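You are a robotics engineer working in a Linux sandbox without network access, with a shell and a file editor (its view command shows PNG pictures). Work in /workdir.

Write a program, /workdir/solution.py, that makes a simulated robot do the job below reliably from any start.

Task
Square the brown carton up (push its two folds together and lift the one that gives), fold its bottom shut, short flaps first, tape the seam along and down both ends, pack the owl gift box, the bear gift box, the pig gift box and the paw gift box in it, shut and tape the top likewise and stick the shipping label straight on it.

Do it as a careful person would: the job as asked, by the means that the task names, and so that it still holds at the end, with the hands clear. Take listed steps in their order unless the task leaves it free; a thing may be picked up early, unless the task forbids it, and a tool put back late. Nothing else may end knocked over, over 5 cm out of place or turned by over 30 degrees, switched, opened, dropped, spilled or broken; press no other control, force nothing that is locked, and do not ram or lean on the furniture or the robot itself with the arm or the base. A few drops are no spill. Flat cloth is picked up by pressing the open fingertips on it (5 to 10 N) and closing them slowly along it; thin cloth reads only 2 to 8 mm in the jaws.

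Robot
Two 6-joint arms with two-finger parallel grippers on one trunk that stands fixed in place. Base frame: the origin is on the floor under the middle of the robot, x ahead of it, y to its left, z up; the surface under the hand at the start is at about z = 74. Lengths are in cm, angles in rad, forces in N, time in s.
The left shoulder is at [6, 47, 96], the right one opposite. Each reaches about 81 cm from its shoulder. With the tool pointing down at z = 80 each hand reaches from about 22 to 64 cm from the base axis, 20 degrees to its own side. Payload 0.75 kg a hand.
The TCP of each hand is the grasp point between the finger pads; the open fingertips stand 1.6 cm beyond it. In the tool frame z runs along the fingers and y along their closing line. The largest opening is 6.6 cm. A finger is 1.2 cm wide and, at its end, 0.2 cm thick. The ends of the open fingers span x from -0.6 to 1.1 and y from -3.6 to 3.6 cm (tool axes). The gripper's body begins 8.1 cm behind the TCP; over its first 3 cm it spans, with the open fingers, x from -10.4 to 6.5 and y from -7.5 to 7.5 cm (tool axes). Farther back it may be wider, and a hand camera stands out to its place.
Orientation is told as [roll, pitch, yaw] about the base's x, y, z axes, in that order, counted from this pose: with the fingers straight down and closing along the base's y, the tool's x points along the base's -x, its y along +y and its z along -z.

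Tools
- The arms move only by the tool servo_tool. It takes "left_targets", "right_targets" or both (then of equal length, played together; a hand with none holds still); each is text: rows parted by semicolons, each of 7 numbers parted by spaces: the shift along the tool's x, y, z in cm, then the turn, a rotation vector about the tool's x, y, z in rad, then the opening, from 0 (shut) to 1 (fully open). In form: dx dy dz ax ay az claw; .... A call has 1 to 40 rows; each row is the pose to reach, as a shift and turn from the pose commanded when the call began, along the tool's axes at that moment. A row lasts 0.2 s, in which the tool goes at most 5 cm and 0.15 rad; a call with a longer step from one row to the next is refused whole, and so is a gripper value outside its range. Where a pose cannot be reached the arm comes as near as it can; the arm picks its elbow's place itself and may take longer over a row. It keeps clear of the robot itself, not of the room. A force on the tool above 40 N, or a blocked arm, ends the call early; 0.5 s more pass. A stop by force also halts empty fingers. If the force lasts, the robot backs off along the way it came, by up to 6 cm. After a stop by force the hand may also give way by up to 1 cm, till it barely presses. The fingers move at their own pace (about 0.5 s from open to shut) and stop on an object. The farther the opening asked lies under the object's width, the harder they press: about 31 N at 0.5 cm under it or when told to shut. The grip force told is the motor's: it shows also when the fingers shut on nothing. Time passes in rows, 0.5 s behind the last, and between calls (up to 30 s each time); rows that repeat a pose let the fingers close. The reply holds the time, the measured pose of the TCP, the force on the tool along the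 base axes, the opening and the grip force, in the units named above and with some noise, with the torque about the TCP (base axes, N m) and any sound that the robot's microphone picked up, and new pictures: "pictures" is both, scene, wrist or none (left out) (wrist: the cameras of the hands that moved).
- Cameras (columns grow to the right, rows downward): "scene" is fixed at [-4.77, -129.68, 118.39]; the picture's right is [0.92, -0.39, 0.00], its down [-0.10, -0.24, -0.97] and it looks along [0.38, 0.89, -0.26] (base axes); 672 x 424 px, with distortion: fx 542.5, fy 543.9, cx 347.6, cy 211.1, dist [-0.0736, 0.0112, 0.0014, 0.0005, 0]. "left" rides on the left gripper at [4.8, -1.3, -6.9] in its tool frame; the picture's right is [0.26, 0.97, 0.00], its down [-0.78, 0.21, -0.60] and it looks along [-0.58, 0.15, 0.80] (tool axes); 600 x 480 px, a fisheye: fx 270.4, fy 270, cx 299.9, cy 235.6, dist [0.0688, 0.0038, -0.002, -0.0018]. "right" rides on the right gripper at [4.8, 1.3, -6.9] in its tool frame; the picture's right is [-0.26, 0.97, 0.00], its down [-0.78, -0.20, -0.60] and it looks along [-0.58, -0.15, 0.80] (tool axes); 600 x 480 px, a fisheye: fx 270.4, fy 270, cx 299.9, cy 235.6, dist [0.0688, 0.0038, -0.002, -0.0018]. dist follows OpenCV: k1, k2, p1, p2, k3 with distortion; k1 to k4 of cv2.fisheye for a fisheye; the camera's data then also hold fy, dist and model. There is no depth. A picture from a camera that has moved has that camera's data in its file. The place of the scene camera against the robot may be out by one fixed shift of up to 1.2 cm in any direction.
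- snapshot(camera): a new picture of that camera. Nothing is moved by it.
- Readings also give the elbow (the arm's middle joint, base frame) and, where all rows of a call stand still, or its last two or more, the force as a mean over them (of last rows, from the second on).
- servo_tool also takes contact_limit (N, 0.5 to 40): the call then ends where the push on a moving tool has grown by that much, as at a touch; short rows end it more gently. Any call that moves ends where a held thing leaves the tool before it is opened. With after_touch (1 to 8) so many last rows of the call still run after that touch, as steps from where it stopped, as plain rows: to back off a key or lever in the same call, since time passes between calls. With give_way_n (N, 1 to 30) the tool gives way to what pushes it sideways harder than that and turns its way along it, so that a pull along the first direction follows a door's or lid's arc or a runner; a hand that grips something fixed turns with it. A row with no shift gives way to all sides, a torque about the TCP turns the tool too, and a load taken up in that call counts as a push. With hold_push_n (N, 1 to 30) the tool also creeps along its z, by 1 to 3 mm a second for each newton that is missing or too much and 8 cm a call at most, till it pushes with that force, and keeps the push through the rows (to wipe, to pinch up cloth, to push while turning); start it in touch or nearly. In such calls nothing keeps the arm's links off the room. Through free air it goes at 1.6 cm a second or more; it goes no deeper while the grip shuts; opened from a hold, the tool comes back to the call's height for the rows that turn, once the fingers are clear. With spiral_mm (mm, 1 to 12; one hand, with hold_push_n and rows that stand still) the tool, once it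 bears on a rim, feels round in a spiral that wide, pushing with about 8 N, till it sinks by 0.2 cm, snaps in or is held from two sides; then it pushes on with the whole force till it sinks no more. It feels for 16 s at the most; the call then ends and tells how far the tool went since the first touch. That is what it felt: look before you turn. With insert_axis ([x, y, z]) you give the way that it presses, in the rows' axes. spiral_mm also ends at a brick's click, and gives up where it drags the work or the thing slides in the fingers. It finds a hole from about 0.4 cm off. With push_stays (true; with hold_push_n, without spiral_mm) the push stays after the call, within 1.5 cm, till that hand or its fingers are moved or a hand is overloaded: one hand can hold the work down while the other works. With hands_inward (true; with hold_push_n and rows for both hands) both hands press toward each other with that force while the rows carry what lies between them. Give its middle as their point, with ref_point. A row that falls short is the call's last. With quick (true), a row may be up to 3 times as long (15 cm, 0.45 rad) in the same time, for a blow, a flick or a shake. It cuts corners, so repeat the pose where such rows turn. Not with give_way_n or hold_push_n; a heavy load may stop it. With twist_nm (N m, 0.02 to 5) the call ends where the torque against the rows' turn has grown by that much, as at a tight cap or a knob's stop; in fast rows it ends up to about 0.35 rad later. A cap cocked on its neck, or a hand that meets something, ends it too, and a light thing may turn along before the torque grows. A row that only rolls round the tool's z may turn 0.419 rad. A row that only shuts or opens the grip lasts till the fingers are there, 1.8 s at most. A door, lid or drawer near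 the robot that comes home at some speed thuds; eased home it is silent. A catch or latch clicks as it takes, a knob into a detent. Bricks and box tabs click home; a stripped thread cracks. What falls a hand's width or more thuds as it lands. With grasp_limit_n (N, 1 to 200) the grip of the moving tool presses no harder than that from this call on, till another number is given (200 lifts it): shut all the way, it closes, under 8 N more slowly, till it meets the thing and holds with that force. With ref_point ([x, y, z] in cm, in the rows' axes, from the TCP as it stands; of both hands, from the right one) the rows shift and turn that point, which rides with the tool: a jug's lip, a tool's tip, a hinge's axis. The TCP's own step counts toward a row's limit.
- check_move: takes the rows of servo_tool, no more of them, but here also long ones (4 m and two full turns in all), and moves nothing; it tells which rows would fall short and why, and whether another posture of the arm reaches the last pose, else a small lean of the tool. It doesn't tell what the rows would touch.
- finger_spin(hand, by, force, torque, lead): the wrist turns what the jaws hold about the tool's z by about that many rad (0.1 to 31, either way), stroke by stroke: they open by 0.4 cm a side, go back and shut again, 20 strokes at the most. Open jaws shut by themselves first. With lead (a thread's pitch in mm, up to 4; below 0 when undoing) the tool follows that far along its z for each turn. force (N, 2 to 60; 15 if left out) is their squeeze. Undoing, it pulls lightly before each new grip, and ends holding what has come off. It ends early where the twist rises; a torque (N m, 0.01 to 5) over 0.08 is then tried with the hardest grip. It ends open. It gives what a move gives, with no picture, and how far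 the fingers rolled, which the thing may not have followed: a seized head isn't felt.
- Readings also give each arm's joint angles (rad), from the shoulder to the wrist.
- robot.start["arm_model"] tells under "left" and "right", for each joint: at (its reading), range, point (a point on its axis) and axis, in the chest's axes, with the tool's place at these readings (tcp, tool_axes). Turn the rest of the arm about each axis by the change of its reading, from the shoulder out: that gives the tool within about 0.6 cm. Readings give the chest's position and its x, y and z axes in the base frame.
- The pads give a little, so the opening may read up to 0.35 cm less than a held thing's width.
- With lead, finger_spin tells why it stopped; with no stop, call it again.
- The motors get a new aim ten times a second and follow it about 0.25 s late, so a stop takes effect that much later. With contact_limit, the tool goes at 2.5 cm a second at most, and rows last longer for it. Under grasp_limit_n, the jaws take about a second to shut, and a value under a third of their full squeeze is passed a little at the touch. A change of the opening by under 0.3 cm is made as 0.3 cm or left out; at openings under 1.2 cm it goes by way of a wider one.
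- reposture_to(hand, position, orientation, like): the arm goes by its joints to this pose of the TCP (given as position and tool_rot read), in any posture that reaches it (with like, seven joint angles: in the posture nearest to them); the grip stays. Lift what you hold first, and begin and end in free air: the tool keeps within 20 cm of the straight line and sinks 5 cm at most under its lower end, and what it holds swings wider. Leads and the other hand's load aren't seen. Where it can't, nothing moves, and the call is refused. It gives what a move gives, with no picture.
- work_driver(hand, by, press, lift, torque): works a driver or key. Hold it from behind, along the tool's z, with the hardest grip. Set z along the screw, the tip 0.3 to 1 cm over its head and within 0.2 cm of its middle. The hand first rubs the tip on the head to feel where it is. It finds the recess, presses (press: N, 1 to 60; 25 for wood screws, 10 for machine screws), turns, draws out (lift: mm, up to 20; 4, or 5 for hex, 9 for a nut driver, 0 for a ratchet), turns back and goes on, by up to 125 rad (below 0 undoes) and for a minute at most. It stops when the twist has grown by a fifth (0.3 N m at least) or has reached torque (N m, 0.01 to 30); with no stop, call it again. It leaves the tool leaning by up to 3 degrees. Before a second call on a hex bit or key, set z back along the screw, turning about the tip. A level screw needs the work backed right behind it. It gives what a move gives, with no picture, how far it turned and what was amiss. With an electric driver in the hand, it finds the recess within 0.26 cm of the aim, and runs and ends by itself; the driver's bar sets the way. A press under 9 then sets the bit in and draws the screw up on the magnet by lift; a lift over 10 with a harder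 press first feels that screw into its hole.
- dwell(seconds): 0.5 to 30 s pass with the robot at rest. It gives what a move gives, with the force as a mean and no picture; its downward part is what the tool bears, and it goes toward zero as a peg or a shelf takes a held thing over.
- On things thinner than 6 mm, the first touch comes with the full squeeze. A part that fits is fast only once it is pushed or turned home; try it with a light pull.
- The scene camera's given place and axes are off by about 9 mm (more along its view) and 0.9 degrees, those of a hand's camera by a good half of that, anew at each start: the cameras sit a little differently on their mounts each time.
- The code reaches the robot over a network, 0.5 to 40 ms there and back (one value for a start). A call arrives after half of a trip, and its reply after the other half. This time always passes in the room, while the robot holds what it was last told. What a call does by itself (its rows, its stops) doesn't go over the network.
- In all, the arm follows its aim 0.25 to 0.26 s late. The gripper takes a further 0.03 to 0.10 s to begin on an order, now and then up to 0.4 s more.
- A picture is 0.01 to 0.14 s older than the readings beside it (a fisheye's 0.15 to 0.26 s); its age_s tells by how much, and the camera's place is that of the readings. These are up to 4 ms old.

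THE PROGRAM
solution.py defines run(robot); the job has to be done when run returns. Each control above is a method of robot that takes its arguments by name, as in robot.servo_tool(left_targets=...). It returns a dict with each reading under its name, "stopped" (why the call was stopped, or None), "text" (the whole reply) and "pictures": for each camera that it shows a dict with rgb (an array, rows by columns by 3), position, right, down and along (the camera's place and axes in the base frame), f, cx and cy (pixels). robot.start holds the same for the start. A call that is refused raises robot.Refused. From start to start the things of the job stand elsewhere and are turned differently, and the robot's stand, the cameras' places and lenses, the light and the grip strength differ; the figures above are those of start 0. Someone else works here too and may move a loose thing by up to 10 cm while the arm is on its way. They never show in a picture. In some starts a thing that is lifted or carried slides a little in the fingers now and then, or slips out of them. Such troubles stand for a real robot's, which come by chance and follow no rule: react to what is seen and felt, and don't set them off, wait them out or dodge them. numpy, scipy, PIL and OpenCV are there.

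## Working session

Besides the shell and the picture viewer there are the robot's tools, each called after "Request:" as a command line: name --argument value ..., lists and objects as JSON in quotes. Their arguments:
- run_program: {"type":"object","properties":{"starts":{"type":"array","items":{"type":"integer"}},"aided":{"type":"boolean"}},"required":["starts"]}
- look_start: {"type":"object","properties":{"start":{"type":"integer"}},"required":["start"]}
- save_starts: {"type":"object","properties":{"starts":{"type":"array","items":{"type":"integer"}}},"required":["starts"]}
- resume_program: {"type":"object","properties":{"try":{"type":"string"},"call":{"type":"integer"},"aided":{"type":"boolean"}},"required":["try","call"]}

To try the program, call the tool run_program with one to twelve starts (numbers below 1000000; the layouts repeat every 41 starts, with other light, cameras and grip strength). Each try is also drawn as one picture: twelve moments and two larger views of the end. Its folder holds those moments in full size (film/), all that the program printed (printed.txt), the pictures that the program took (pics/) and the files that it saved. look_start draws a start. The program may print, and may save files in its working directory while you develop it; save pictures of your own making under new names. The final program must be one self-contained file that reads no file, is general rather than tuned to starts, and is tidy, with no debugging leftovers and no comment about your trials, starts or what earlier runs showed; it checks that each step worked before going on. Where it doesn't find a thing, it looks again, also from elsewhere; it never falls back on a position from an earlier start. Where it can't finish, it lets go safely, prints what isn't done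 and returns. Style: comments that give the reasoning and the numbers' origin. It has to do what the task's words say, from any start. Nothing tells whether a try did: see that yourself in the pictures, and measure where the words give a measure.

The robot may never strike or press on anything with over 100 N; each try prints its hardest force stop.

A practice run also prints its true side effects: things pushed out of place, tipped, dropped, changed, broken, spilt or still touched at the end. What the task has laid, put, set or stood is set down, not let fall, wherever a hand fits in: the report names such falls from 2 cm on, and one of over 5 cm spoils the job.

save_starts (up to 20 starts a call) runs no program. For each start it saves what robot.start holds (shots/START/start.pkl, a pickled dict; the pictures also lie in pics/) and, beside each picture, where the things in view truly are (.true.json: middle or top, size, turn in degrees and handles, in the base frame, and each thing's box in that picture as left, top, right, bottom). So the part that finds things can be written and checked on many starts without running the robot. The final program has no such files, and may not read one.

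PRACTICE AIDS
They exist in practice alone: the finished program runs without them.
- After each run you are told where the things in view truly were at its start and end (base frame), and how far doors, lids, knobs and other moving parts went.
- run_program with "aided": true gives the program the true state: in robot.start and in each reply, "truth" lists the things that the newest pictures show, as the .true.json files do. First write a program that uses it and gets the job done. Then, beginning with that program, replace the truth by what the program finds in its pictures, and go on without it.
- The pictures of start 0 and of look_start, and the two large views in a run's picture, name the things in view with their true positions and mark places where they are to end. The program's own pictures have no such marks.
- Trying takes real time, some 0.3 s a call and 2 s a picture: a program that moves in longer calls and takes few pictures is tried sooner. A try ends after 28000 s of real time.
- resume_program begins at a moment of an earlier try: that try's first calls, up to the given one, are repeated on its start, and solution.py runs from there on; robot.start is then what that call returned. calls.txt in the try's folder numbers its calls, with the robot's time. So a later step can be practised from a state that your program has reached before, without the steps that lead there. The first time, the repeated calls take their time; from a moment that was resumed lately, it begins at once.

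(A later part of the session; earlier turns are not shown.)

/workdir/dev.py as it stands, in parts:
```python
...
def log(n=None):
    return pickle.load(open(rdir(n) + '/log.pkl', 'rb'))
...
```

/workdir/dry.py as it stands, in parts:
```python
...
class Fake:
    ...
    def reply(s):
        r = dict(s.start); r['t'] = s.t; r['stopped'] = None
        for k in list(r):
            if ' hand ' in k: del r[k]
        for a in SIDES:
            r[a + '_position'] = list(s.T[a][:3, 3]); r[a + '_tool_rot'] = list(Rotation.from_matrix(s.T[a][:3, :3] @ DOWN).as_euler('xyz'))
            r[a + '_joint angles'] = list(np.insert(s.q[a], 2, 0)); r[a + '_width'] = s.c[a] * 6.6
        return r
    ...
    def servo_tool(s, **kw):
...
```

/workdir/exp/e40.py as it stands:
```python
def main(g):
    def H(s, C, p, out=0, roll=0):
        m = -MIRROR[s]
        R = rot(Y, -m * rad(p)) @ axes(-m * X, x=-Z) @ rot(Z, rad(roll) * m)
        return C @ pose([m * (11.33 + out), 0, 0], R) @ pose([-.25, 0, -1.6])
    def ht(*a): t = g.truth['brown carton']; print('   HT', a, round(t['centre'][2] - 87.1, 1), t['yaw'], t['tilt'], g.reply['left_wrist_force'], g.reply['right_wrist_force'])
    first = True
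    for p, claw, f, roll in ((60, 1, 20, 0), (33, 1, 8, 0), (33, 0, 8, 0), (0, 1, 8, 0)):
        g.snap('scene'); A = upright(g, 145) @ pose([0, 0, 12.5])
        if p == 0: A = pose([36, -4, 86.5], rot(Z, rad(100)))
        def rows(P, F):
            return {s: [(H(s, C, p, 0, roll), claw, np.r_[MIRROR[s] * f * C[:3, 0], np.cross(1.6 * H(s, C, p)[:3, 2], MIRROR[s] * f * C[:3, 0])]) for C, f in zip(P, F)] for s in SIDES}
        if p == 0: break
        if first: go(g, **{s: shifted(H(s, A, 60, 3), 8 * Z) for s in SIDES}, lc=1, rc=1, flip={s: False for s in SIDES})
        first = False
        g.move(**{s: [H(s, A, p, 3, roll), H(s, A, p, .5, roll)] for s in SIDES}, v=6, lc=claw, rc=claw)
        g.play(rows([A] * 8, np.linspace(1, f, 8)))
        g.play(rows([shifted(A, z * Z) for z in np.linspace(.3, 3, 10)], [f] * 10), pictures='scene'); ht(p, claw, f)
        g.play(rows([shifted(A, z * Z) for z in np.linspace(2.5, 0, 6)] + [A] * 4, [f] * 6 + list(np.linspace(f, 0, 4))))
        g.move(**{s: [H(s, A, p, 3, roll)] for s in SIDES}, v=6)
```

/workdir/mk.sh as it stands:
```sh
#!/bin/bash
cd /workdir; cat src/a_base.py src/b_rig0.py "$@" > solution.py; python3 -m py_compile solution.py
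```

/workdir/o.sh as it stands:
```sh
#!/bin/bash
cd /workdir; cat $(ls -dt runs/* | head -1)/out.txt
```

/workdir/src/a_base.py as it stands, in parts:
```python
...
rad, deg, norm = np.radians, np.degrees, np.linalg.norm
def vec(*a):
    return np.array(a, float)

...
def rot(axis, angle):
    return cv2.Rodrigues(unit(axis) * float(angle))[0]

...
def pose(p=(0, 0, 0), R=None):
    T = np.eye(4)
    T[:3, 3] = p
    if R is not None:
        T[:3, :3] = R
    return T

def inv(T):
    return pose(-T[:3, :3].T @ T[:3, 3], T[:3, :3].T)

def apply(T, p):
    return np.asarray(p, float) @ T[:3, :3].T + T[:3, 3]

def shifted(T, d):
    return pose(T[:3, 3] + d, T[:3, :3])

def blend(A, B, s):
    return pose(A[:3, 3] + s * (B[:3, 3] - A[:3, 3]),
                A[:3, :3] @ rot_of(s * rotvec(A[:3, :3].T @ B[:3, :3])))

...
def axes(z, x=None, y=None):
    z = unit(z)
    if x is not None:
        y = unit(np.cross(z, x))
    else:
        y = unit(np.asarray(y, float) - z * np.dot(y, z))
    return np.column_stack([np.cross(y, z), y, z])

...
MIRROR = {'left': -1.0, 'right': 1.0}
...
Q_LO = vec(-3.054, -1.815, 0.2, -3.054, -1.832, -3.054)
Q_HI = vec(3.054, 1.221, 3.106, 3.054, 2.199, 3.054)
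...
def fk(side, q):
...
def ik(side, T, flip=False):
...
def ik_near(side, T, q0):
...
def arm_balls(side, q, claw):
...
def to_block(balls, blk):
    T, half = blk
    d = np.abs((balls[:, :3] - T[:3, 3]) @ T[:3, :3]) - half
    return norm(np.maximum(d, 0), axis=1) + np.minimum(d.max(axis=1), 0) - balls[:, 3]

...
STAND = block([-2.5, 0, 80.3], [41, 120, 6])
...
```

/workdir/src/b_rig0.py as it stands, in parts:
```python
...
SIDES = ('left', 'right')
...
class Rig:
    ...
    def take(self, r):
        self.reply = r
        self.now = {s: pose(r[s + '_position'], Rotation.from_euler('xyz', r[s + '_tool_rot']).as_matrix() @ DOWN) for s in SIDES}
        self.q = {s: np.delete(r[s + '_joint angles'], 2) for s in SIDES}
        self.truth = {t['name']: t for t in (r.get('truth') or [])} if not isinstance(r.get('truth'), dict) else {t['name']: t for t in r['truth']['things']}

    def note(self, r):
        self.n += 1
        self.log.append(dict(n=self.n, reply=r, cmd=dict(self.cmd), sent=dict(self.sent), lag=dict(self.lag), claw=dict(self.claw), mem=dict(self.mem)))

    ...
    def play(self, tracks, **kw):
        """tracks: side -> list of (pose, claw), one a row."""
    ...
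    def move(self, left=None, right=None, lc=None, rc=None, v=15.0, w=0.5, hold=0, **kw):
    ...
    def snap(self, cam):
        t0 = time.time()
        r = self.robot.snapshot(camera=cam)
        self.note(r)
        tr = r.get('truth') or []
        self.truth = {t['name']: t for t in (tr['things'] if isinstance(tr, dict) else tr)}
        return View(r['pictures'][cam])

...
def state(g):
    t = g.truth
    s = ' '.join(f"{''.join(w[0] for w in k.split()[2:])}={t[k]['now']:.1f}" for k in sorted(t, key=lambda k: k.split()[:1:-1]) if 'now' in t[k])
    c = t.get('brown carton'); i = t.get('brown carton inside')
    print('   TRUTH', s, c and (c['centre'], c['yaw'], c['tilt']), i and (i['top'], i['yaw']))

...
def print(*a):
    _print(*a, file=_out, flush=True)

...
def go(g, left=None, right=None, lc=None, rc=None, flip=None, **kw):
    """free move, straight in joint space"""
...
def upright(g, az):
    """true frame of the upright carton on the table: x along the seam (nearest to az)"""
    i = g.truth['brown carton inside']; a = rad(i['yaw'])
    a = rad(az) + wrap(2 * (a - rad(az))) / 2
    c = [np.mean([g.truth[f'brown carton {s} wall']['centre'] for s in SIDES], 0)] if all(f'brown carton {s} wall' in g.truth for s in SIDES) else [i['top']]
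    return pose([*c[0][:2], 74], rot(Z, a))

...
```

```bash
cd /workdir && sed -i 's/(60, 1, 20, 0), (33, 1, 8, 0), (33, 0, 8, 0)/(60, 0, 8, 0), (33, 1, 8, 0), (33, 0, 8, 0)/' exp/e40.py && ./mk.sh exp/e40.py
```

```text
(no output)
```

Request:
resume_program --try "048_start16" --call 161 --aided true

```text
start 16: the program ran to its end; ended at 428 s after 20 calls; force stops 0; side effects: none; picture: runs/050_start16/film.png
truly, at the start (base frame, cm): brown carton middle [40.6, -7.4, 74.2], turned -103.0 degrees; owl gift box middle [35.8, 28.1, 76.1], turned -113.0 degrees; brown carton inside top [36.3, -6.4, 82.3], turned -103.0 degrees; bear gift box middle [26.8, 28.5, 75.6], turned -78.0 degrees; pig gift box middle [41.0, 12.7, 75.7], turned -110.0 degrees; paw gift box middle [31.7, 13.2, 75.4], turned -90.0 degrees; shipping label middle [48.9, 24.8, 81.5], turned -59.0 degrees; label feeder middle [51.1, 26.2, 77.7], turned -59.0 degrees; brown carton left bottom flap middle [32.8, -2.5, 74.8], turned to 0.0 degrees (shut 90.0, open 0.0); brown carton front bottom flap middle [31.7, -5.4, 74.2], turned to 0.0 degrees (shut 90.0, open 0.0); brown carton back bottom flap middle [28.1, -20.9, 75.1], turned to 0.0 degrees (shut 90.0, open 0.0); brown carton left wall middle [41.3, -4.5, 74.8], turned to 2.0 degrees (shut 90.0, open 0.0); brown carton right bottom flap middle [27.8, -23.9, 74.5], turned to -0.0 degrees (shut 90.0, open 0.0); brown carton back wall middle [37.0, -23.0, 75.1], turned to 178.0 degrees (shut 90.0, open 0.0); brown carton right wall middle [36.3, -26.0, 74.5], turned to 2.0 degrees (shut 90.0, open 0.0); brown carton left top flap middle [49.8, -6.5, 74.8], turned to 0.0 degrees (shut 90.0, open 0.0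)
truly, at the end (base frame, cm): brown carton middle [32.2, -18.5, 87.1], turned -38.0 degrees; owl gift box middle [35.8, 28.1, 76.1], turned -113.0 degrees; brown carton inside top [37.2, -12.0, 91.6], turned -38.0 degrees; bear gift box middle [26.8, 28.5, 75.6], turned -78.0 degrees; pig gift box middle [41.6, 13.6, 75.7], turned -102.0 degrees; paw gift box middle [31.7, 13.2, 75.4], turned -90.0 degrees; shipping label middle [48.0, 25.6, 81.5], turned -65.0 degrees; brown carton right wall middle [45.9, -18.8, 87.1], turned to 90.8 degrees (shut 90.0, open 0.0); brown carton left wall middle [28.3, -5.0, 87.1], turned to 90.8 degrees (shut 90.0, open 0.0); brown carton left bottom flap middle [31.5, -7.5, 91.8], turned to 89.9 degrees (shut 90.0, open 0.0); brown carton right bottom flap middle [42.7, -16.4, 91.8], turned to 89.9 degrees (shut 90.0, open 0.0); brown carton right top flap middle [45.9, -18.8, 78.4], turned to 0.0 degrees (shut 90.0, open 0.0); brown carton left top flap middle [28.3, -5.0, 78.4], turned to -0.1 degrees (shut 90.0, open 0.0); red tape gun middle [48.0, -32.4, 76.7], turned -26.0 degrees; brown carton front bottom flap middle [34.7, -15.3, 92.2], turned to 90.2 degrees (shut 90.0, open 0.0); brown carton back bottom flap middle [39.5, -8.6, 92.2], turned to 90.2 degrees (shut 90.0, open 0.0)
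truly, parts that move: brown carton left bottom flap turns from 90 (shut) to 0 (open) degrees: 0 at the start, 0 to 90 on the way, 89.9 at the end; brown carton front bottom flap turns from 90 (shut) to 0 (open) degrees: 0 at the start, 0 to 90.2 on the way, 90.2 at the end; brown carton back bottom flap turns from 90 (shut) to 0 (open) degrees: 0 at the start, 0 to 90.3 on the way, 90.2 at the end; brown carton left wall turns from 90 (shut) to 0 (open) degrees: 2 at the start, 2 to 90.8 on the way, 90.8 at the end; brown carton right bottom flap turns from 90 (shut) to 0 (open) degrees: -0 at the start, -0 to 90 on the way, 89.9 at the end; brown carton back wall turns from 90 (shut) to 0 (open) degrees: 178 at the start, 89.2 to 178 on the way, 89.2 at the end; brown carton right wall turns from 90 (shut) to 0 (open) degrees: 2 at the start, 2 to 90.8 on the way, 90.8 at the end; brown carton left top flap turns from 90 (shut) to 0 (open) degrees: 0 at the start, -0.1 to 0 on the way, -0.1 at the end
```

```bash
cd /workdir && ./o.sh | grep -B2 -E "HT|STOP|NOTE"
```

```text
#5 t=404 l p=25.3 -5.0 90.7 e=-0.4 -0.2 -0.3 er=1 F=-9 7 -2 w=0.0
#5 t=404 r p=45.8 -19.1 90.5 e=0.3 -0.9 -0.5 er=2 F=9 -6 -2 w=0.0
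   HT (60, 0, 8) 0.0 -37.0 90 [-9.3, 6.8, -2.1] [9.1, -5.6, -1.5]
--
#11 t=414 l p=25.8 -4.0 90.5 e=-0.3 -0.0 -0.1 er=1 F=-10 8 -2 w=6.57
#11 t=414 r p=46.5 -19.9 90.1 e=0.4 -0.8 -0.5 er=2 F=11 -7 -1 w=6.58
   HT (33, 1, 8) 0.1 -36.0 90 [-10.3, 7.5, -2.3] [11.4, -7.3, -1.2]
--
#17 t=424 l p=26.2 -4.4 90.6 e=-0.1 0.1 -0.0 er=1 F=-9 6 -1 w=0.0
#17 t=424 r p=47.0 -20.1 90.0 e=0.4 -0.8 -0.5 er=2 F=10 -7 -2 w=0.0
   HT (33, 0, 8) 0.0 -39.0 90 [-8.6, 5.7, -1.0] [9.6, -6.9, -1.6]
```

```bash
cd /workdir && cat > exp/e41.py <<'E'
def main(g):
    def H(s, C, p, out=0, roll=0):
        m = -MIRROR[s]
        R = rot(Y, -m * rad(p)) @ axes(-m * X, x=-Z) @ rot(Z, rad(roll) * m)
        return C @ pose([m * (11.33 + out), 0, 0], R) @ pose([-.25, 0, -1.6])
    def ht(*a): t = g.truth['brown carton']; print('   HT', a, round(t['centre'][2] - 87.1, 1), t['yaw'], t['tilt'], g.reply['left_wrist_force'], g.reply['right_wrist_force'])
    first = True
    for p, claw, f, roll, mode in ((40, 1, 8, 0, 'in'), (40, 1, 8, 0, 'fast')):
        g.snap('scene'); A = upright(g, 145) @ pose([0, 0, 10.5])
        def rows(P, F):
            return {s: [(H(s, C, p, 0, roll), claw, np.r_[MIRROR[s] * f * C[:3, 0], np.cross(1.6 * H(s, C, p)[:3, 2], MIRROR[s] * f * C[:3, 0])]) for C, f in zip(P, F)] for s in SIDES}
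        if first: go(g, **{s: shifted(H(s, A, 60, 3), 8 * Z) for s in SIDES}, lc=1, rc=1, flip={s: False for s in SIDES})
        first = False
        g.move(**{s: [H(s, A, p, 3, roll), H(s, A, p, .5, roll)] for s in SIDES}, v=6, lc=claw, rc=claw)
        if mode == 'in':
            ref = list(apply(inv(g.sent['right']), A[:3, 3]))
            for n, zs in ((12, [0] * 8), (12, np.linspace(.3, 3, 10)), (25, [0] * 10), (25, np.linspace(.3, 3, 10)), (10, np.linspace(-.3, -6, 15))):
                r = g.robot.servo_tool(**{s + '_targets': '; '.join('%.3f %.3f %.3f 0 0 0 1' % tuple(g.sent[s][2, :3] * z) for z in zs) for s in SIDES}, hands_inward=True, hold_push_n=n, ref_point=ref, pictures='scene')
                g.take(r); g.note(r); ht(n, r['stopped'], r['left_position'], r['right_position'])
            g.move(**{s: [H(s, A, p, 6, roll)] for s in SIDES}, v=6)
            for s in SIDES: g.cmd[s] = g.sent[s] = shifted(g.now[s], .3 * Z)
        else:
            g.play(rows([A] * 8, np.linspace(1, f, 8)))
            g.play(rows([shifted(A, z * Z) for z in (3.5, 7)], [f] * 10), pictures='scene'); ht(p, claw, f)
            for i in range(3): time.sleep(.3); g.snap('scene'); ht()
E
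./mk.sh exp/e41.py
```

```text
(no output)
```

Request:
resume_program --try "048_start16" --call 161 --aided true

```text
start 16: the program ran to its end; ended at 420 s after 16 calls; force stops 0; side effects: pk carton right is still touched; pk carton left is still touched; pk carton left bottom is still touched; picture: runs/051_start16/film.png
truly, at the start (base frame, cm): brown carton middle [40.6, -7.4, 74.2], turned -103.0 degrees; owl gift box middle [35.8, 28.1, 76.1], turned -113.0 degrees; brown carton inside top [36.3, -6.4, 82.3], turned -103.0 degrees; bear gift box middle [26.8, 28.5, 75.6], turned -78.0 degrees; pig gift box middle [41.0, 12.7, 75.7], turned -110.0 degrees; paw gift box middle [31.7, 13.2, 75.4], turned -90.0 degrees; shipping label middle [48.9, 24.8, 81.5], turned -59.0 degrees; label feeder middle [51.1, 26.2, 77.7], turned -59.0 degrees; brown carton left bottom flap middle [32.8, -2.5, 74.8], turned to 0.0 degrees (shut 90.0, open 0.0); brown carton front bottom flap middle [31.7, -5.4, 74.2], turned to 0.0 degrees (shut 90.0, open 0.0); brown carton back bottom flap middle [28.1, -20.9, 75.1], turned to 0.0 degrees (shut 90.0, open 0.0); brown carton left wall middle [41.3, -4.5, 74.8], turned to 2.0 degrees (shut 90.0, open 0.0); brown carton right bottom flap middle [27.8, -23.9, 74.5], turned to -0.0 degrees (shut 90.0, open 0.0); brown carton back wall middle [37.0, -23.0, 75.1], turned to 178.0 degrees (shut 90.0, open 0.0); brown carton right wall middle [36.3, -26.0, 74.5], turned to 2.0 degrees (shut 90.0, open 0.0); brown carton left top flap middle [49.8, -6.5, 74.8], turned to 0.0 degrees (shut 90.0, open 0.0)
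truly, at the end (base frame, cm): brown carton middle [32.2, -18.3, 87.1], turned -39.0 degrees; brown carton inside top [37.4, -11.9, 91.6], turned -39.0 degrees; bear gift box middle [26.8, 28.5, 75.6], turned -78.0 degrees; pig gift box middle [41.6, 13.6, 75.7], turned -102.0 degrees; paw gift box middle [31.7, 13.2, 75.4], turned -90.0 degrees; shipping label middle [48.0, 25.6, 81.5], turned -65.0 degrees; brown carton right wall middle [46.0, -18.9, 87.1], turned to 90.8 degrees (shut 90.0, open 0.0); brown carton left bottom flap middle [31.8, -7.3, 91.8], turned to 90.0 degrees (shut 90.0, open 0.0); brown carton right bottom flap middle [42.8, -16.4, 91.8], turned to 90.0 degrees (shut 90.0, open 0.0); brown carton left wall middle [28.6, -4.8, 87.1], turned to 90.8 degrees (shut 90.0, open 0.0); brown carton back bottom flap middle [39.8, -8.6, 92.2], turned to 90.2 degrees (shut 90.0, open 0.0); brown carton front bottom flap middle [34.8, -15.1, 92.2], turned to 90.2 degrees (shut 90.0, open 0.0); brown carton right top flap middle [46.0, -18.9, 78.4], turned to 0.0 degrees (shut 90.0, open 0.0); brown carton left top flap middle [28.6, -4.8, 78.4], turned to -0.1 degrees (shut 90.0, open 0.0); brown carton back wall middle [42.3, -5.4, 87.1], turned to 89.2 degrees (shut 90.0, open 0.0); brown carton front top flap middle [32.3, -18.3, 78.0], turned to 0.3 degrees (shut 90.0, open 0.0)
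truly, parts that move: brown carton left bottom flap turns from 90 (shut) to 0 (open) degrees: 0 at the start, 0 to 90 on the way, 90 at the end; brown carton front bottom flap turns from 90 (shut) to 0 (open) degrees: 0 at the start, 0 to 90.2 on the way, 90.2 at the end; brown carton back bottom flap turns from 90 (shut) to 0 (open) degrees: 0 at the start, 0 to 90.3 on the way, 90.2 at the end; brown carton left wall turns from 90 (shut) to 0 (open) degrees: 2 at the start, 2 to 90.8 on the way, 90.8 at the end; brown carton right bottom flap turns from 90 (shut) to 0 (open) degrees: -0 at the start, -0 to 90 on the way, 90 at the end; brown carton back wall turns from 90 (shut) to 0 (open) degrees: 178 at the start, 89.2 to 178 on the way, 89.2 at the end; brown carton right wall turns from 90 (shut) to 0 (open) degrees: 2 at the start, 2 to 90.8 on the way, 90.8 at the end; brown carton left top flap turns from 90 (shut) to 0 (open) degrees: 0 at the start, -0.1 to 0 on the way, -0.1 at the end
```

```bash
cd /workdir && ./o.sh | tail -22
```

```text
restored /workdir/runs/043_start16/cmds.pkl 6
#2 t=396 l p=23.4 -3.0 94.5 e=0.2 0.1 0.5 er=1 F=-1 3 -0 w=6.57
#2 t=396 r p=47.7 -19.6 93.8 e=-0.2 0.2 -0.2 er=1 F=-4 -2 -0 w=6.58
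#3 t=399 l p=24.8 -4.2 86.0 e=-0.1 0.1 0.3 er=1 F=-3 3 1 w=6.57
#3 t=399 r p=46.4 -18.8 85.1 e=0.1 -0.1 -0.6 er=1 F=5 0 -1 w=6.58
   HT (12, None, [24.62, -5.79, 85.45], [46.35, -19.81, 85.2]) 0.0 -34.0 90 [-9.4, 10.3, -0.1] [14.7, -4.3, -1.2]
   HT (12, None, [24.47, -6.22, 86.58], [46.27, -19.99, 88.09]) 0.1 -35.0 90 [-11.2, 7.9, -3.1] [15.3, -5.6, -0.7]
   HT (25, 'stopped in row 10 (right hand): the arm was blocked (hand on something outside); the commanded pose is now the measured one', [23.54, -8.4, 87.66], [46.25, -21.06, 88.21]) 0.0 -37.0 90 [-0.3, 0.9, -0.7] [-0.8, 0.0, -0.3]
   HT (25, None, [22.56, -11.47, 89.65], [45.56, -23.55, 90.51]) 0.2 -42.0 90 [-18.4, 17.0, 1.2] [21.1, -13.6, -0.8]
   HT (10, None, [22.93, -10.87, 84.75], [46.04, -23.01, 85.78]) 0.2 -40.0 90 [-10.2, 7.9, 1.0] [9.9, -8.5, 1.0]
#9 t=414 l p=22.1 -6.5 84.8 e=1.8 -5.3 -0.9 er=5 F=0 -4 -2 w=6.57
#9 t=414 r p=47.7 -23.4 85.2 e=-3.1 -1.6 -0.5 er=7 F=-4 0 1 w=6.58
#11 t=416 l p=27.0 -3.9 86.4 e=-0.3 0.1 0.7 er=1 F=-1 3 1 w=6.57
#11 t=416 r p=47.6 -19.8 84.8 e=0.0 0.0 -1.0 er=1 F=7 1 -2 w=6.58
#12 t=418 l p=27.0 -4.3 86.3 e=-0.7 -0.0 0.6 er=2 F=-12 10 1 w=6.57
#12 t=418 r p=47.5 -20.2 85.0 e=0.3 -0.7 -0.8 er=2 F=9 -8 -1 w=6.58
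#13 t=419 l p=27.6 -4.0 93.5 e=-0.0 0.3 0.8 er=2 F=-7 5 -1 w=6.57
#13 t=419 r p=47.4 -19.8 91.9 e=0.2 -0.3 -0.9 er=2 F=8 -5 -1 w=6.57
   HT (40, 1, 8) 0.0 -38.0 90 [-6.8, 4.8, -0.7] [7.9, -4.9, -0.6]
   HT () 0.0 -39.0 90 [-6.8, 4.8, -0.7] [7.9, -4.9, -0.6]
   HT () 0.0 -39.0 90 [-6.8, 4.8, -0.7] [7.9, -4.9, -0.6]
   HT () 0.0 -39.0 90 [-6.8, 4.8, -0.7] [7.9, -4.9, -0.6]
```

```bash
cd /workdir
python3 - <<'E'
from dev import *
L=log(50)
for e in L[:1]:
    for t in e['reply']['truth']:
        if 'carton' in t['name']: print({k:v for k,v in t.items() if k not in('box','camera','shut','open')})
E
cat exp/e19.py | head -60; cat exp/e21.py
```

```text
{'name': 'brown carton', 'centre': [31.1, -18.3, 87.1], 'size': [22.0, 10.1, 0.4], 'yaw': -34.0, 'tilt': 90, 'foot_top_z': [82.1, 92.2]}
{'name': 'brown carton inside', 'top': [35.7, -11.6, 91.6], 'size': [20.8, 14.8], 'yaw': -34.0}
{'name': 'brown carton left bottom flap', 'centre': [29.7, -7.4, 91.8], 'handles': [[33.8, -7.1, 91.8]], 'moves': 'turns', 'axis': [0.55, 0.83, 0.0], 'pivot': [26.4, -5.2, 91.8], 'now': 90.0, 'shut_open': [90.0, 0.0]}
{'name': 'brown carton left wall', 'centre': [26.4, -5.2, 87.1], 'moves': 'turns', 'axis': [0.0, 0.0, 1.0], 'pivot': [30.9, 1.4, 87.1], 'now': 90.8, 'shut_open': [90.0, 0.0]}
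{'name': 'brown carton back bottom flap', 'centre': [37.8, -8.1, 92.2], 'handles': [[38.9, -12.7, 92.2]], 'moves': 'turns', 'axis': [0.83, -0.56, 0.0], 'pivot': [40.1, -4.7, 92.2], 'now': 90.3, 'shut_open': [90.0, 0.0]}
{'name': 'brown carton back wall', 'centre': [40.1, -4.7, 87.1], 'moves': 'turns', 'axis': [0.0, 0.0, 1.0], 'pivot': [49.1, -11.1, 87.1], 'now': 89.2, 'shut_open': [90.0, 0.0]}
{'name': 'brown carton front bottom flap', 'centre': [33.4, -15.0, 92.2], 'handles': [[32.2, -10.3, 92.2]], 'moves': 'turns', 'axis': [-0.83, 0.56, 0.0], 'pivot': [31.1, -18.3, 92.2], 'now': 90.2, 'shut_open': [90.0, 0.0]}
{'name': 'brown carton left top flap', 'centre': [26.3, -5.2, 78.4], 'handles': [[26.3, -5.2, 75.2]], 'moves': 'turns', 'axis': [-0.55, -0.83, 0.0], 'pivot': [26.4, -5.2, 82.5], 'now': -0.1, 'shut_open': [90.0, 0.0]}
{'name': 'brown carton right bottom flap', 'centre': [41.4, -15.6, 91.8], 'handles': [[37.3, -15.9, 91.8]], 'moves': 'turns', 'axis': [-0.55, -0.83, 0.0], 'pivot': [44.8, -17.8, 91.8], 'now': 90.0, 'shut_open': [90.0, 0.0]}
{'name': 'brown carton back top flap', 'centre': [40.1, -4.7, 78.0], 'handles': [[40.1, -4.7, 74.8]], 'moves': 'turns', 'axis': [-0.83, 0.56, 0.0], 'pivot': [40.1, -4.7, 82.1], 'now': 0.3, 'shut_open': [90.0, 0.0]}
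{'name': 'brown carton right wall', 'centre': [44.8, -17.8, 87.1], 'moves': 'turns', 'axis': [0.0, 0.0, 1.0], 'pivot': [40.2, -24.4, 87.1], 'now': 90.8, 'shut_open': [90.0, 0.0]}
def main(g):
    g.snap('scene'); C, th = carton(g)
    G = lambda x, p=0: C @ pose([x, -16 * np.cos(rad(th)), 16 * np.sin(rad(th)) + 0.18], rot(Y, rad(p)) @ axes(X, x=-Y))
    go(g, right=shifted(G(-17, 20), Z * 8), rc=0.7)
    g.move(right=G(-16.5, 20), v=8)
    g.move(right=[G(-13, 18), G(-8, 5), G(-6.1)], v=5)
    g.move(rc=0, hold=4)
    g.move(right=shifted(G(-6.1), Z * 12), v=8)
    B = G(-6.1); R1 = rot(C[:3, 1], rad(90)) @ B[:3, :3]
    yaw = np.arctan2(C[1, 0], C[0, 0])
    R2 = rot(Z, -yaw) @ R1
    g.move(right=[pose([40, -22, 104], R1), pose([43, -9, 102], R2)])
    g.move(right=pose([43, -9, 93.0], R2), v=5)
    g.move(rc=0.4, hold=3); g.move(right=[pose([43, -9, 103], R2), pose([40, -20, 106], R2)], v=10, pictures='scene'); state(g)
    H = {s: hinge(g, s) for s in SIDES}; g.mem['H'] = H
    xm = (H['left'][0, 3] + H['right'][0, 3]) / 2
    for s in SIDES: H[s][0, 3] = xm
    def P(s, th, r, lean=25):
        R0 = rot(Y, -rad(lean)) @ rot(Z, -MIRROR[s] * rad(90)) @ DOWN
        return H[s] @ pose(vec(r * np.sin(rad(th)), 0, r * np.cos(rad(th))) - 1.6 * R0[:, 2], R0)
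    def both(*a, **k):
        g.move(left=[P('left', *x) for x in a], right=[P('right', *x) for x in a], pictures='scene', **k); state(g)
    go(g, left=P('left', -15, 12), right=P('right', -15, 12), lc=0, rc=0)
    both((-15, 6.5), (0, 6.5), (20, 6.5), (45, 6.5), v=5)
    both((65, 6.2), (88, 5.8), v=5)
    both((65, 6.5), (30, 7), (0, 9), v=5)
    both((30, 6.5), (65, 6.2), (88, 5.8), (110, 5.2, 18), (130, 4.8, 14), v=5)
    both((110, 5.2, 18), (88, 5.8), (65, 6.5), (30, 7), (0, 9), v=5)
def main(g):
    go(g, left=tool([28, 16, 106], -50, 20))
    g.snap('scene'); K = upright(g, 90)
    G = lambda K, z: K @ pose([0, 8.2, z], rot(Z, -rad(0)) @ DOWN)
    go(g, right=G(K, 31), rc=0.6)
    g.move(right=G(K, 21.5), v=8); g.move(rc=0, hold=3)
    K2 = pose([37, -11, 74], rot(Z, rad(145)))
    g.move(right=[G(K, 23.5), G(K2, 23.5), G(K2, 21.5)], v=8); g.move(rc=0.5, hold=3); g.move(right=G(K2, 31), pictures='scene'); state(g)
    K = upright(g, 145)
    if gap(K, K2)[1] > 0.4: K = K2
    g.mem['K'] = K
    H = {'right': K @ pose([0, 8.2, 18.1], rot(Z, -rad(90))), 'left': K @ pose([0, -8.2, 18.1], rot(Z, rad(90)))}
    def P(s, th, r, lean=30):
        return tool(apply(H[s], [r * np.sin(rad(th)), 0, r * np.cos(rad(th))]), -85 if s == 'left' else 55, lean)
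    def both(*a, **k):
        g.move(left=[P('left', *x) for x in a], right=[P('right', *x) for x in a], pictures='scene', **k); state(g)
    go(g, left=P('left', -15, 12, 45), right=P('right', -15, 12, 45), lc=0, rc=0)
    both((-15, 6.5, 45), (0, 6.5, 45), (20, 6.5, 45), (45, 6.2, 45), v=5)
    both((65, 5.8, 45), (90, 5.2, 45), v=5)
    dwell(g, 30)
    both((65, 5.8, 45), (30, 7, 45), (0, 11, 45), v=5)
    g.move(right=shifted(g.cmd['right'], [0, -5, 5]))
    go(g, right=aim('right', [46, -44, 77], 6, 85, 30, 30), rc=1)
    g.snap('right'); print(g.truth.get('red tape gun'))
```

```bash
cd /workdir && cat > exp/e42.py <<'E'
def main(g):
    g.snap('scene'); K = upright(g, 145)
    A = K @ pose([0, 0, 9.15]); B = pose([35, -8, 74 + 9.15], rot(Z, rad(90)))
    side = {'left': -1, 'right': 1}
    def hand(s, C, p, turn, out=0):
        m = -MIRROR[s]
        R = rot(Y, -m * rad(p)) @ axes(-m * X, x=-Z * turn)
        return C @ pose([m * (11 + out - .9), side[s] * 8.15, -4.6], R) @ pose([-.25, 0, -1.1])
    def path(d):
        P = [(shifted(A, z * Z), 38) for z in np.linspace(0, 9, 7)]
        M = shifted(B, 10 * Z)
        P += [(blend(shifted(A, 9 * Z), M, f), 38 + 15 * np.sin(f * np.pi) - 23 * f * f) for f in np.linspace(0, 1, 24)[1:]]
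        P += [(M @ pose(R=rot(X, d * ph)), 15 * np.cos(ph)) for ph in np.linspace(0, np.pi, 40)[1:]]
        return P + [(shifted(P[-1][0], -z * Z), -15 - min(20, 3 * z)) for z in np.linspace(0, 10.2, 11)[1:]]
    best = []
    for d in (1, -1):
        pick = {}
        for s in SIDES:
            o = []
            for turn in (1, -1):
                q = ik(s, hand(s, *path(d)[0], turn)); Q = []
                for C, p in path(d):
                    q = ik_near(s, hand(s, C, p, turn), q); Q.append(q)
                Q = np.array(Q); o.append((min((Q - Q_LO).min(), (Q_HI - Q).min(), Q[:, 4].min()), turn))
                print(d, s, turn, Q.min(0).round(1), Q.max(0).round(1))
            pick[s] = max(o)
        best.append((min(v[0] for v in pick.values()), d, pick))
    _, d, pick = max(best, key=lambda b: b[0]); print(d, pick)
    H = lambda s, C, p, out=0: hand(s, C, p, pick[s][1], out)
    go(g, **{s: shifted(H(s, A, 38, 4), 14 * Z) for s in SIDES}, lc=.35, rc=.35, flip={s: False for s in SIDES})
    g.move(**{s: [H(s, A, 38, 3.5)] for s in SIDES}, v=8, pictures='wrist')
    g.move(**{s: [H(s, A, 38, 0)] for s in SIDES}, v=3, pictures='both'); state(g)
    g.move(lc=0, rc=0, hold=4)
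    P = path(d)
    for i in range(0, len(P), 14):
        g.play({s: [(H(s, C, p), 0) for C, p in P[i:i + 14]] for s in SIDES}, pictures='scene'); state(g)
    g.move(lc=.25, rc=.25, hold=3)
    g.move(**{s: [H(s, *P[-1], 4), shifted(H(s, *P[-1], 4), 10 * Z)] for s in SIDES}, v=8, pictures='scene'); state(g)
E
./mk.sh exp/e42.py; python3 dry.py 43 999; head -10 tmp/out.txt
```

```text
#2 rows=40 {'right q5': (0.02, 0)} ('l', [1.32, 0.21, 2.04, -1.35, 0.6, 1.61]) ('r', [0.22, 0.67, 1.23, 0.63, 1.87, -2.36])
#4 rows=9 {'left stand': (-1.15, 8)} ('l', [1.3, 0.6, 2.05, -1.98, 0.6, 2.55]) ('r', [0.24, 0.92, 1.3, 0.62, 1.62, -2.51])
#5 rows=6 {'left stand': (-0.81, 0)} ('l', [1.24, 0.65, 1.94, -1.95, 0.54, 2.45]) ('r', [0.29, 0.83, 1.45, 0.66, 1.54, -2.53])
dry end 14 calls 451 s
restored /workdir/runs/043_start16/cmds.pkl 13
1 left 1 [ 0.6  0.2  1.7 -1.9  0.2 -2.4] [1.3 0.8 2.3 2.6 1.4 2.4]
1 left -1 [ 0.6  0.2  1.7 -2.   0.2 -5.5] [ 1.3  0.8  2.3  2.6  1.4 -0.7]
1 right 1 [ 0.2  0.1  1.4  0.7  1.  -2.9] [0.4 0.8 2.6 1.9 1.7 1.1]
1 right -1 [0.2 0.  1.4 0.7 1.  0.3] [0.4 0.9 2.6 1.9 1.7 4.2]
-1 left 1 [ 0.6  0.2  1.7 -1.9  0.2 -5.6] [1.3 0.7 2.2 2.1 1.1 2.4]
-1 left -1 [ 0.6  0.2  1.7 -2.   0.2 -8.7] [ 1.3  0.7  2.2  2.1  1.1 -0.7]
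-1 right 1 [ 0.2  0.2  1.4  0.7  1.  -5.4] [ 0.4  0.8  2.6  2.   1.7 -2.2]
-1 right -1 [ 0.2  0.2  1.4  0.7  1.  -2.2] [0.4 0.9 2.6 2.  1.7 0.9]
1 {'left': (np.float64(0.19709807414158811), 1), 'right': (np.float64(0.18921878243470713), 1)}
```

```bash
cd /workdir && python3 - <<'E'
from dev import *
q=vec(1.3, 0.6, 2.05, -1.98, 0.6, 2.55)
B=arm_balls('left',q,.35); d=to_block(B,STAND); print(d.argmin(),B[d.argmin()], fk('left',q))
E
```

```text
28 [18.71  2.87 83.62  1.7 ] (array([[-0.52,  0.55,  0.66, 28.75],
       [ 0.34,  0.84, -0.43,  3.72],
       [-0.78,  0.  , -0.62, 78.51],
       [ 0.  ,  0.  ,  0.  ,  1.  ]]), array([ 11.86,  25.91, 117.37]), array([15.64, 12.26, 90.92]))
```

```bash
cd /workdir && sed -i 's/        m = -MIRROR\[s\]$/        m = -MIRROR[s]; p = p + (14 * np.clip((p - 15) \/ 23, 0, 1) if s == "left" else 0); p = min(p, 56)/' exp/e42.py && ./mk.sh exp/e42.py; python3 dry.py 43 999
```

```text
#2 rows=40 {'right q5': (0.02, 0)} ('l', [1.26, 0.22, 1.86, -0.71, 0.64, 1.07]) ('r', [0.23, 0.68, 1.24, 0.64, 1.88, -2.34])
#4 rows=9 {'left stand': (0.82, 8)} ('l', [1.24, 0.55, 1.95, -1.32, 0.39, 1.84]) ('r', [0.24, 0.92, 1.3, 0.62, 1.62, -2.51])
#5 rows=6 {'left stand': (1.41, 0)} ('l', [1.19, 0.61, 1.82, -1.17, 0.38, 1.64]) ('r', [0.29, 0.83, 1.45, 0.66, 1.54, -2.53])
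dry end 14 calls 451 s
```

Request:
resume_program --try "048_start16" --call 161 --aided true

```text
start 16: the program ran to its end; ended at 426 s after 13 calls; force stops 0; side effects: none; picture: runs/052_start16/film.png
truly, at the start (base frame, cm): brown carton middle [40.6, -7.4, 74.2], turned -103.0 degrees; owl gift box middle [35.8, 28.1, 76.1], turned -113.0 degrees; brown carton inside top [36.3, -6.4, 82.3], turned -103.0 degrees; bear gift box middle [26.8, 28.5, 75.6], turned -78.0 degrees; pig gift box middle [41.0, 12.7, 75.7], turned -110.0 degrees; paw gift box middle [31.7, 13.2, 75.4], turned -90.0 degrees; shipping label middle [48.9, 24.8, 81.5], turned -59.0 degrees; label feeder middle [51.1, 26.2, 77.7], turned -59.0 degrees; brown carton left bottom flap middle [32.8, -2.5, 74.8], turned to 0.0 degrees (shut 90.0, open 0.0); brown carton front bottom flap middle [31.7, -5.4, 74.2], turned to 0.0 degrees (shut 90.0, open 0.0); brown carton back bottom flap middle [28.1, -20.9, 75.1], turned to 0.0 degrees (shut 90.0, open 0.0); brown carton left wall middle [41.3, -4.5, 74.8], turned to 2.0 degrees (shut 90.0, open 0.0); brown carton right bottom flap middle [27.8, -23.9, 74.5], turned to -0.0 degrees (shut 90.0, open 0.0); brown carton back wall middle [37.0, -23.0, 75.1], turned to 178.0 degrees (shut 90.0, open 0.0); brown carton right wall middle [36.3, -26.0, 74.5], turned to 2.0 degrees (shut 90.0, open 0.0); brown carton left top flap middle [49.8, -6.5, 74.8], turned to 0.0 degrees (shut 90.0, open 0.0)
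truly, at the end (base frame, cm): brown carton middle [19.1, -9.8, 86.6], turned -96.0 degrees; owl gift box middle [35.8, 28.1, 76.1], turned -113.0 degrees; brown carton inside top [27.1, -10.6, 91.4], turned -96.0 degrees; bear gift box middle [26.8, 28.5, 75.6], turned -78.0 degrees; pig gift box middle [41.6, 13.6, 75.7], turned -102.0 degrees; paw gift box middle [31.0, 13.4, 75.4], turned -95.0 degrees; shipping label middle [48.0, 25.6, 81.5], turned -65.0 degrees; brown carton left wall middle [28.4, 0.6, 86.9], turned to 90.8 degrees (shut 90.0, open 0.0); brown carton back wall middle [35.4, -11.2, 87.2], turned to 89.2 degrees (shut 90.0, open 0.0); brown carton back bottom flap middle [31.2, -10.8, 92.1], turned to 90.2 degrees (shut 90.0, open 0.0); brown carton right bottom flap middle [26.3, -17.6, 91.5], turned to 90.0 degrees (shut 90.0, open 0.0); brown carton front bottom flap middle [23.0, -10.2, 91.8], turned to 90.2 degrees (shut 90.0, open 0.0); brown carton right wall middle [26.2, -21.6, 86.9], turned to 90.8 degrees (shut 90.0, open 0.0); brown carton left top flap middle [28.7, 0.6, 78.2], turned to 0.2 degrees (shut 90.0, open 0.0); brown carton back top flap middle [35.7, -11.2, 78.1], turned to 0.2 degrees (shut 90.0, open 0.0); red tape gun middle [46.5, -32.5, 76.7], turned -24.0 degrees
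truly, parts that move: brown carton left bottom flap turns from 90 (shut) to 0 (open) degrees: 0 at the start, 0 to 90 on the way, 90 at the end; brown carton front bottom flap turns from 90 (shut) to 0 (open) degrees: 0 at the start, 0 to 90.2 on the way, 90.2 at the end; brown carton back bottom flap turns from 90 (shut) to 0 (open) degrees: 0 at the start, 0 to 90.3 on the way, 90.2 at the end; brown carton left wall turns from 90 (shut) to 0 (open) degrees: 2 at the start, 2 to 90.8 on the way, 90.8 at the end; brown carton right bottom flap turns from 90 (shut) to 0 (open) degrees: -0 at the start, -0 to 90 on the way, 90 at the end; brown carton back wall turns from 90 (shut) to 0 (open) degrees: 178 at the start, 89.2 to 178 on the way, 89.2 at the end; brown carton right wall turns from 90 (shut) to 0 (open) degrees: 2 at the start, 2 to 90.8 on the way, 90.8 at the end; brown carton left top flap turns from 90 (shut) to 0 (open) degrees: 0 at the start, -0.1 to 0.3 on the way, 0.2 at the end
```

```bash
cd /workdir && ./o.sh | tail -n +10 | cut -c1-170; python3 dev.py all 4 420
```

```text
1 {'left': (np.float64(0.39219241361520174), 1), 'right': (np.float64(0.18921878243470713), 1)}
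#2 t=397 l p=28.2 3.5 94.0 e=0.2 0.0 0.5 er=1 F=-1 2 0 w=2.33
#2 t=397 r p=43.4 -26.6 93.2 e=0.1 -0.1 -0.2 er=1 F=-0 -0 1 w=2.27
#3 t=399 l p=28.5 3.3 80.0 e=0.0 0.2 0.5 er=1 F=-1 -0 1 w=2.33
#3 t=399 r p=43.1 -26.3 79.5 e=0.2 -0.0 0.1 er=1 F=-3 -1 4 w=2.27
#4 t=401 l p=31.4 1.3 79.9 e=0.1 0.2 0.3 er=1 F=-1 3 1 w=2.31
#4 t=401 r p=40.7 -24.7 79.4 e=0.7 -0.4 0.0 er=1 F=5 1 1 w=2.27
   TRUTH bbf=90.3 rbf=90.0 btf=0.3 ftf=0.4 ltf=0.3 rtf=0.3 bw=89.2 lw=90.8 rw=90.8 ([30.6, -15.8, 87.1], -54.0, 90) ([37.3, -11.0, 91.6], -54.0)
#5 t=402 l p=31.5 1.3 79.9 e=0.1 0.1 0.3 er=1 F=-0 2 2 w=0.0
#5 t=402 r p=40.4 -24.4 79.4 e=0.4 -0.1 -0.0 er=1 F=2 0 -0 w=0.0
#6 t=406 l p=35.3 3.3 88.9 e=0.1 0.4 0.0 er=1 F=-0 -0 -0 w=0.0
#6 t=406 r p=36.0 -23.9 88.6 e=0.2 -0.1 -0.3 er=1 F=4 0 -2 w=0.0
   TRUTH bbf=90.3 fbf=90.2 rbf=90.0 btf=0.3 ftf=0.4 ltf=0.3 rtf=0.5 bw=89.2 lw=90.8 rw=90.8 ([28.7, -13.4, 87.1], -66.0, 90) ([36.2, -10.1, 91.6], -66.0)
#7 t=409 l p=42.4 3.6 89.3 e=0.2 0.3 0.1 er=1 F=-1 0 1 w=0.0
#7 t=409 r p=28.0 -20.1 89.0 e=0.1 -0.2 -0.2 er=1 F=-0 -0 2 w=0.0
   TRUTH bbf=90.3 fbf=90.2 btf=0.3 ftf=0.4 ltf=0.3 rtf=0.5 bw=89.2 lw=90.8 rw=90.8 ([24.3, -5.7, 87.1], -105.0, 90) None
#8 t=413 l p=36.3 3.2 84.4 e=0.1 0.0 0.4 er=1 F=0 -0 1 w=0.0
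#8 t=413 r p=27.0 -19.2 97.5 e=0.1 -0.0 0.0 er=1 F=0 -0 -2 w=0.0
   TRUTH bbf=90.3 fbf=90.2 rbf=90.0 btf=0.2 ftf=0.4 ltf=0.3 rtf=0.5 bw=89.2 lw=90.8 rw=90.8 ([21.7, -7.2, 87.1], -104.0, 90) None
#9 t=416 l p=27.1 3.3 88.8 e=0.0 0.1 0.4 er=1 F=0 -1 -2 w=0.0
#9 t=416 r p=35.1 -19.3 102.3 e=-0.1 -0.1 -0.2 er=1 F=0 0 -2 w=0.0
   TRUTH bbf=90.2 fbf=90.2 rbf=90.0 btf=0.2 ftf=0.4 ltf=0.2 rtf=0.5 bw=89.2 lw=90.8 rw=90.8 ([19.3, -9.6, 86.6], -96.0, 88) ([27.2, -10.5, 91.4], -96.0)
#10 t=419 l p=27.2 3.3 97.4 e=0.3 0.1 0.6 er=1 F=-2 1 -1 w=0.0
#10 t=419 r p=43.1 -19.1 96.7 e=-0.0 0.1 -0.1 er=1 F=-2 -1 1 w=0.0
   TRUTH bbf=90.2 fbf=90.2 rbf=90.0 btf=0.2 ftf=0.4 ltf=0.2 rtf=0.5 bw=89.2 lw=90.8 rw=90.8 ([19.1, -9.8, 86.6], -96.0, 88) ([27.1, -10.6, 91.4], -96.0)
#11 t=422 l p=26.9 3.2 88.4 e=0.0 0.1 0.4 er=1 F=1 -1 1 w=0.0
#11 t=422 r p=43.2 -19.2 88.0 e=0.0 -0.0 0.0 er=1 F=0 0 1 w=0.0
   TRUTH bbf=90.2 fbf=90.2 rbf=90.0 btf=0.2 ftf=0.4 ltf=0.2 rtf=0.5 bw=89.2 lw=90.8 rw=90.8 ([19.1, -9.8, 86.6], -96.0, 88) ([27.1, -10.6, 91.4], -96.0)
#12 t=423 l p=26.9 3.2 88.4 e=0.0 0.1 0.4 er=0 F=1 -0 0 w=1.6
#12 t=423 r p=43.1 -19.2 87.8 e=-0.0 -0.0 -0.2 er=1 F=-1 0 1 w=1.6
#13 t=426 l p=27.1 7.4 98.4 e=0.2 0.2 0.4 er=1 F=-1 -1 -2 w=1.6
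#13 t=426 r p=43.1 -23.3 97.8 e=-0.1 -0.1 -0.2 er=1 F=1 -1 -2 w=1.6
   TRUTH bbf=90.2 fbf=90.2 rbf=90.0 btf=0.2 ftf=0.4 ltf=0.2 rtf=0.5 bw=89.2 lw=90.8 rw=90.8 ([19.1, -9.8, 86.6], -96.0, 88) ([27.1, -10.6, 91.4], -96.0)
```

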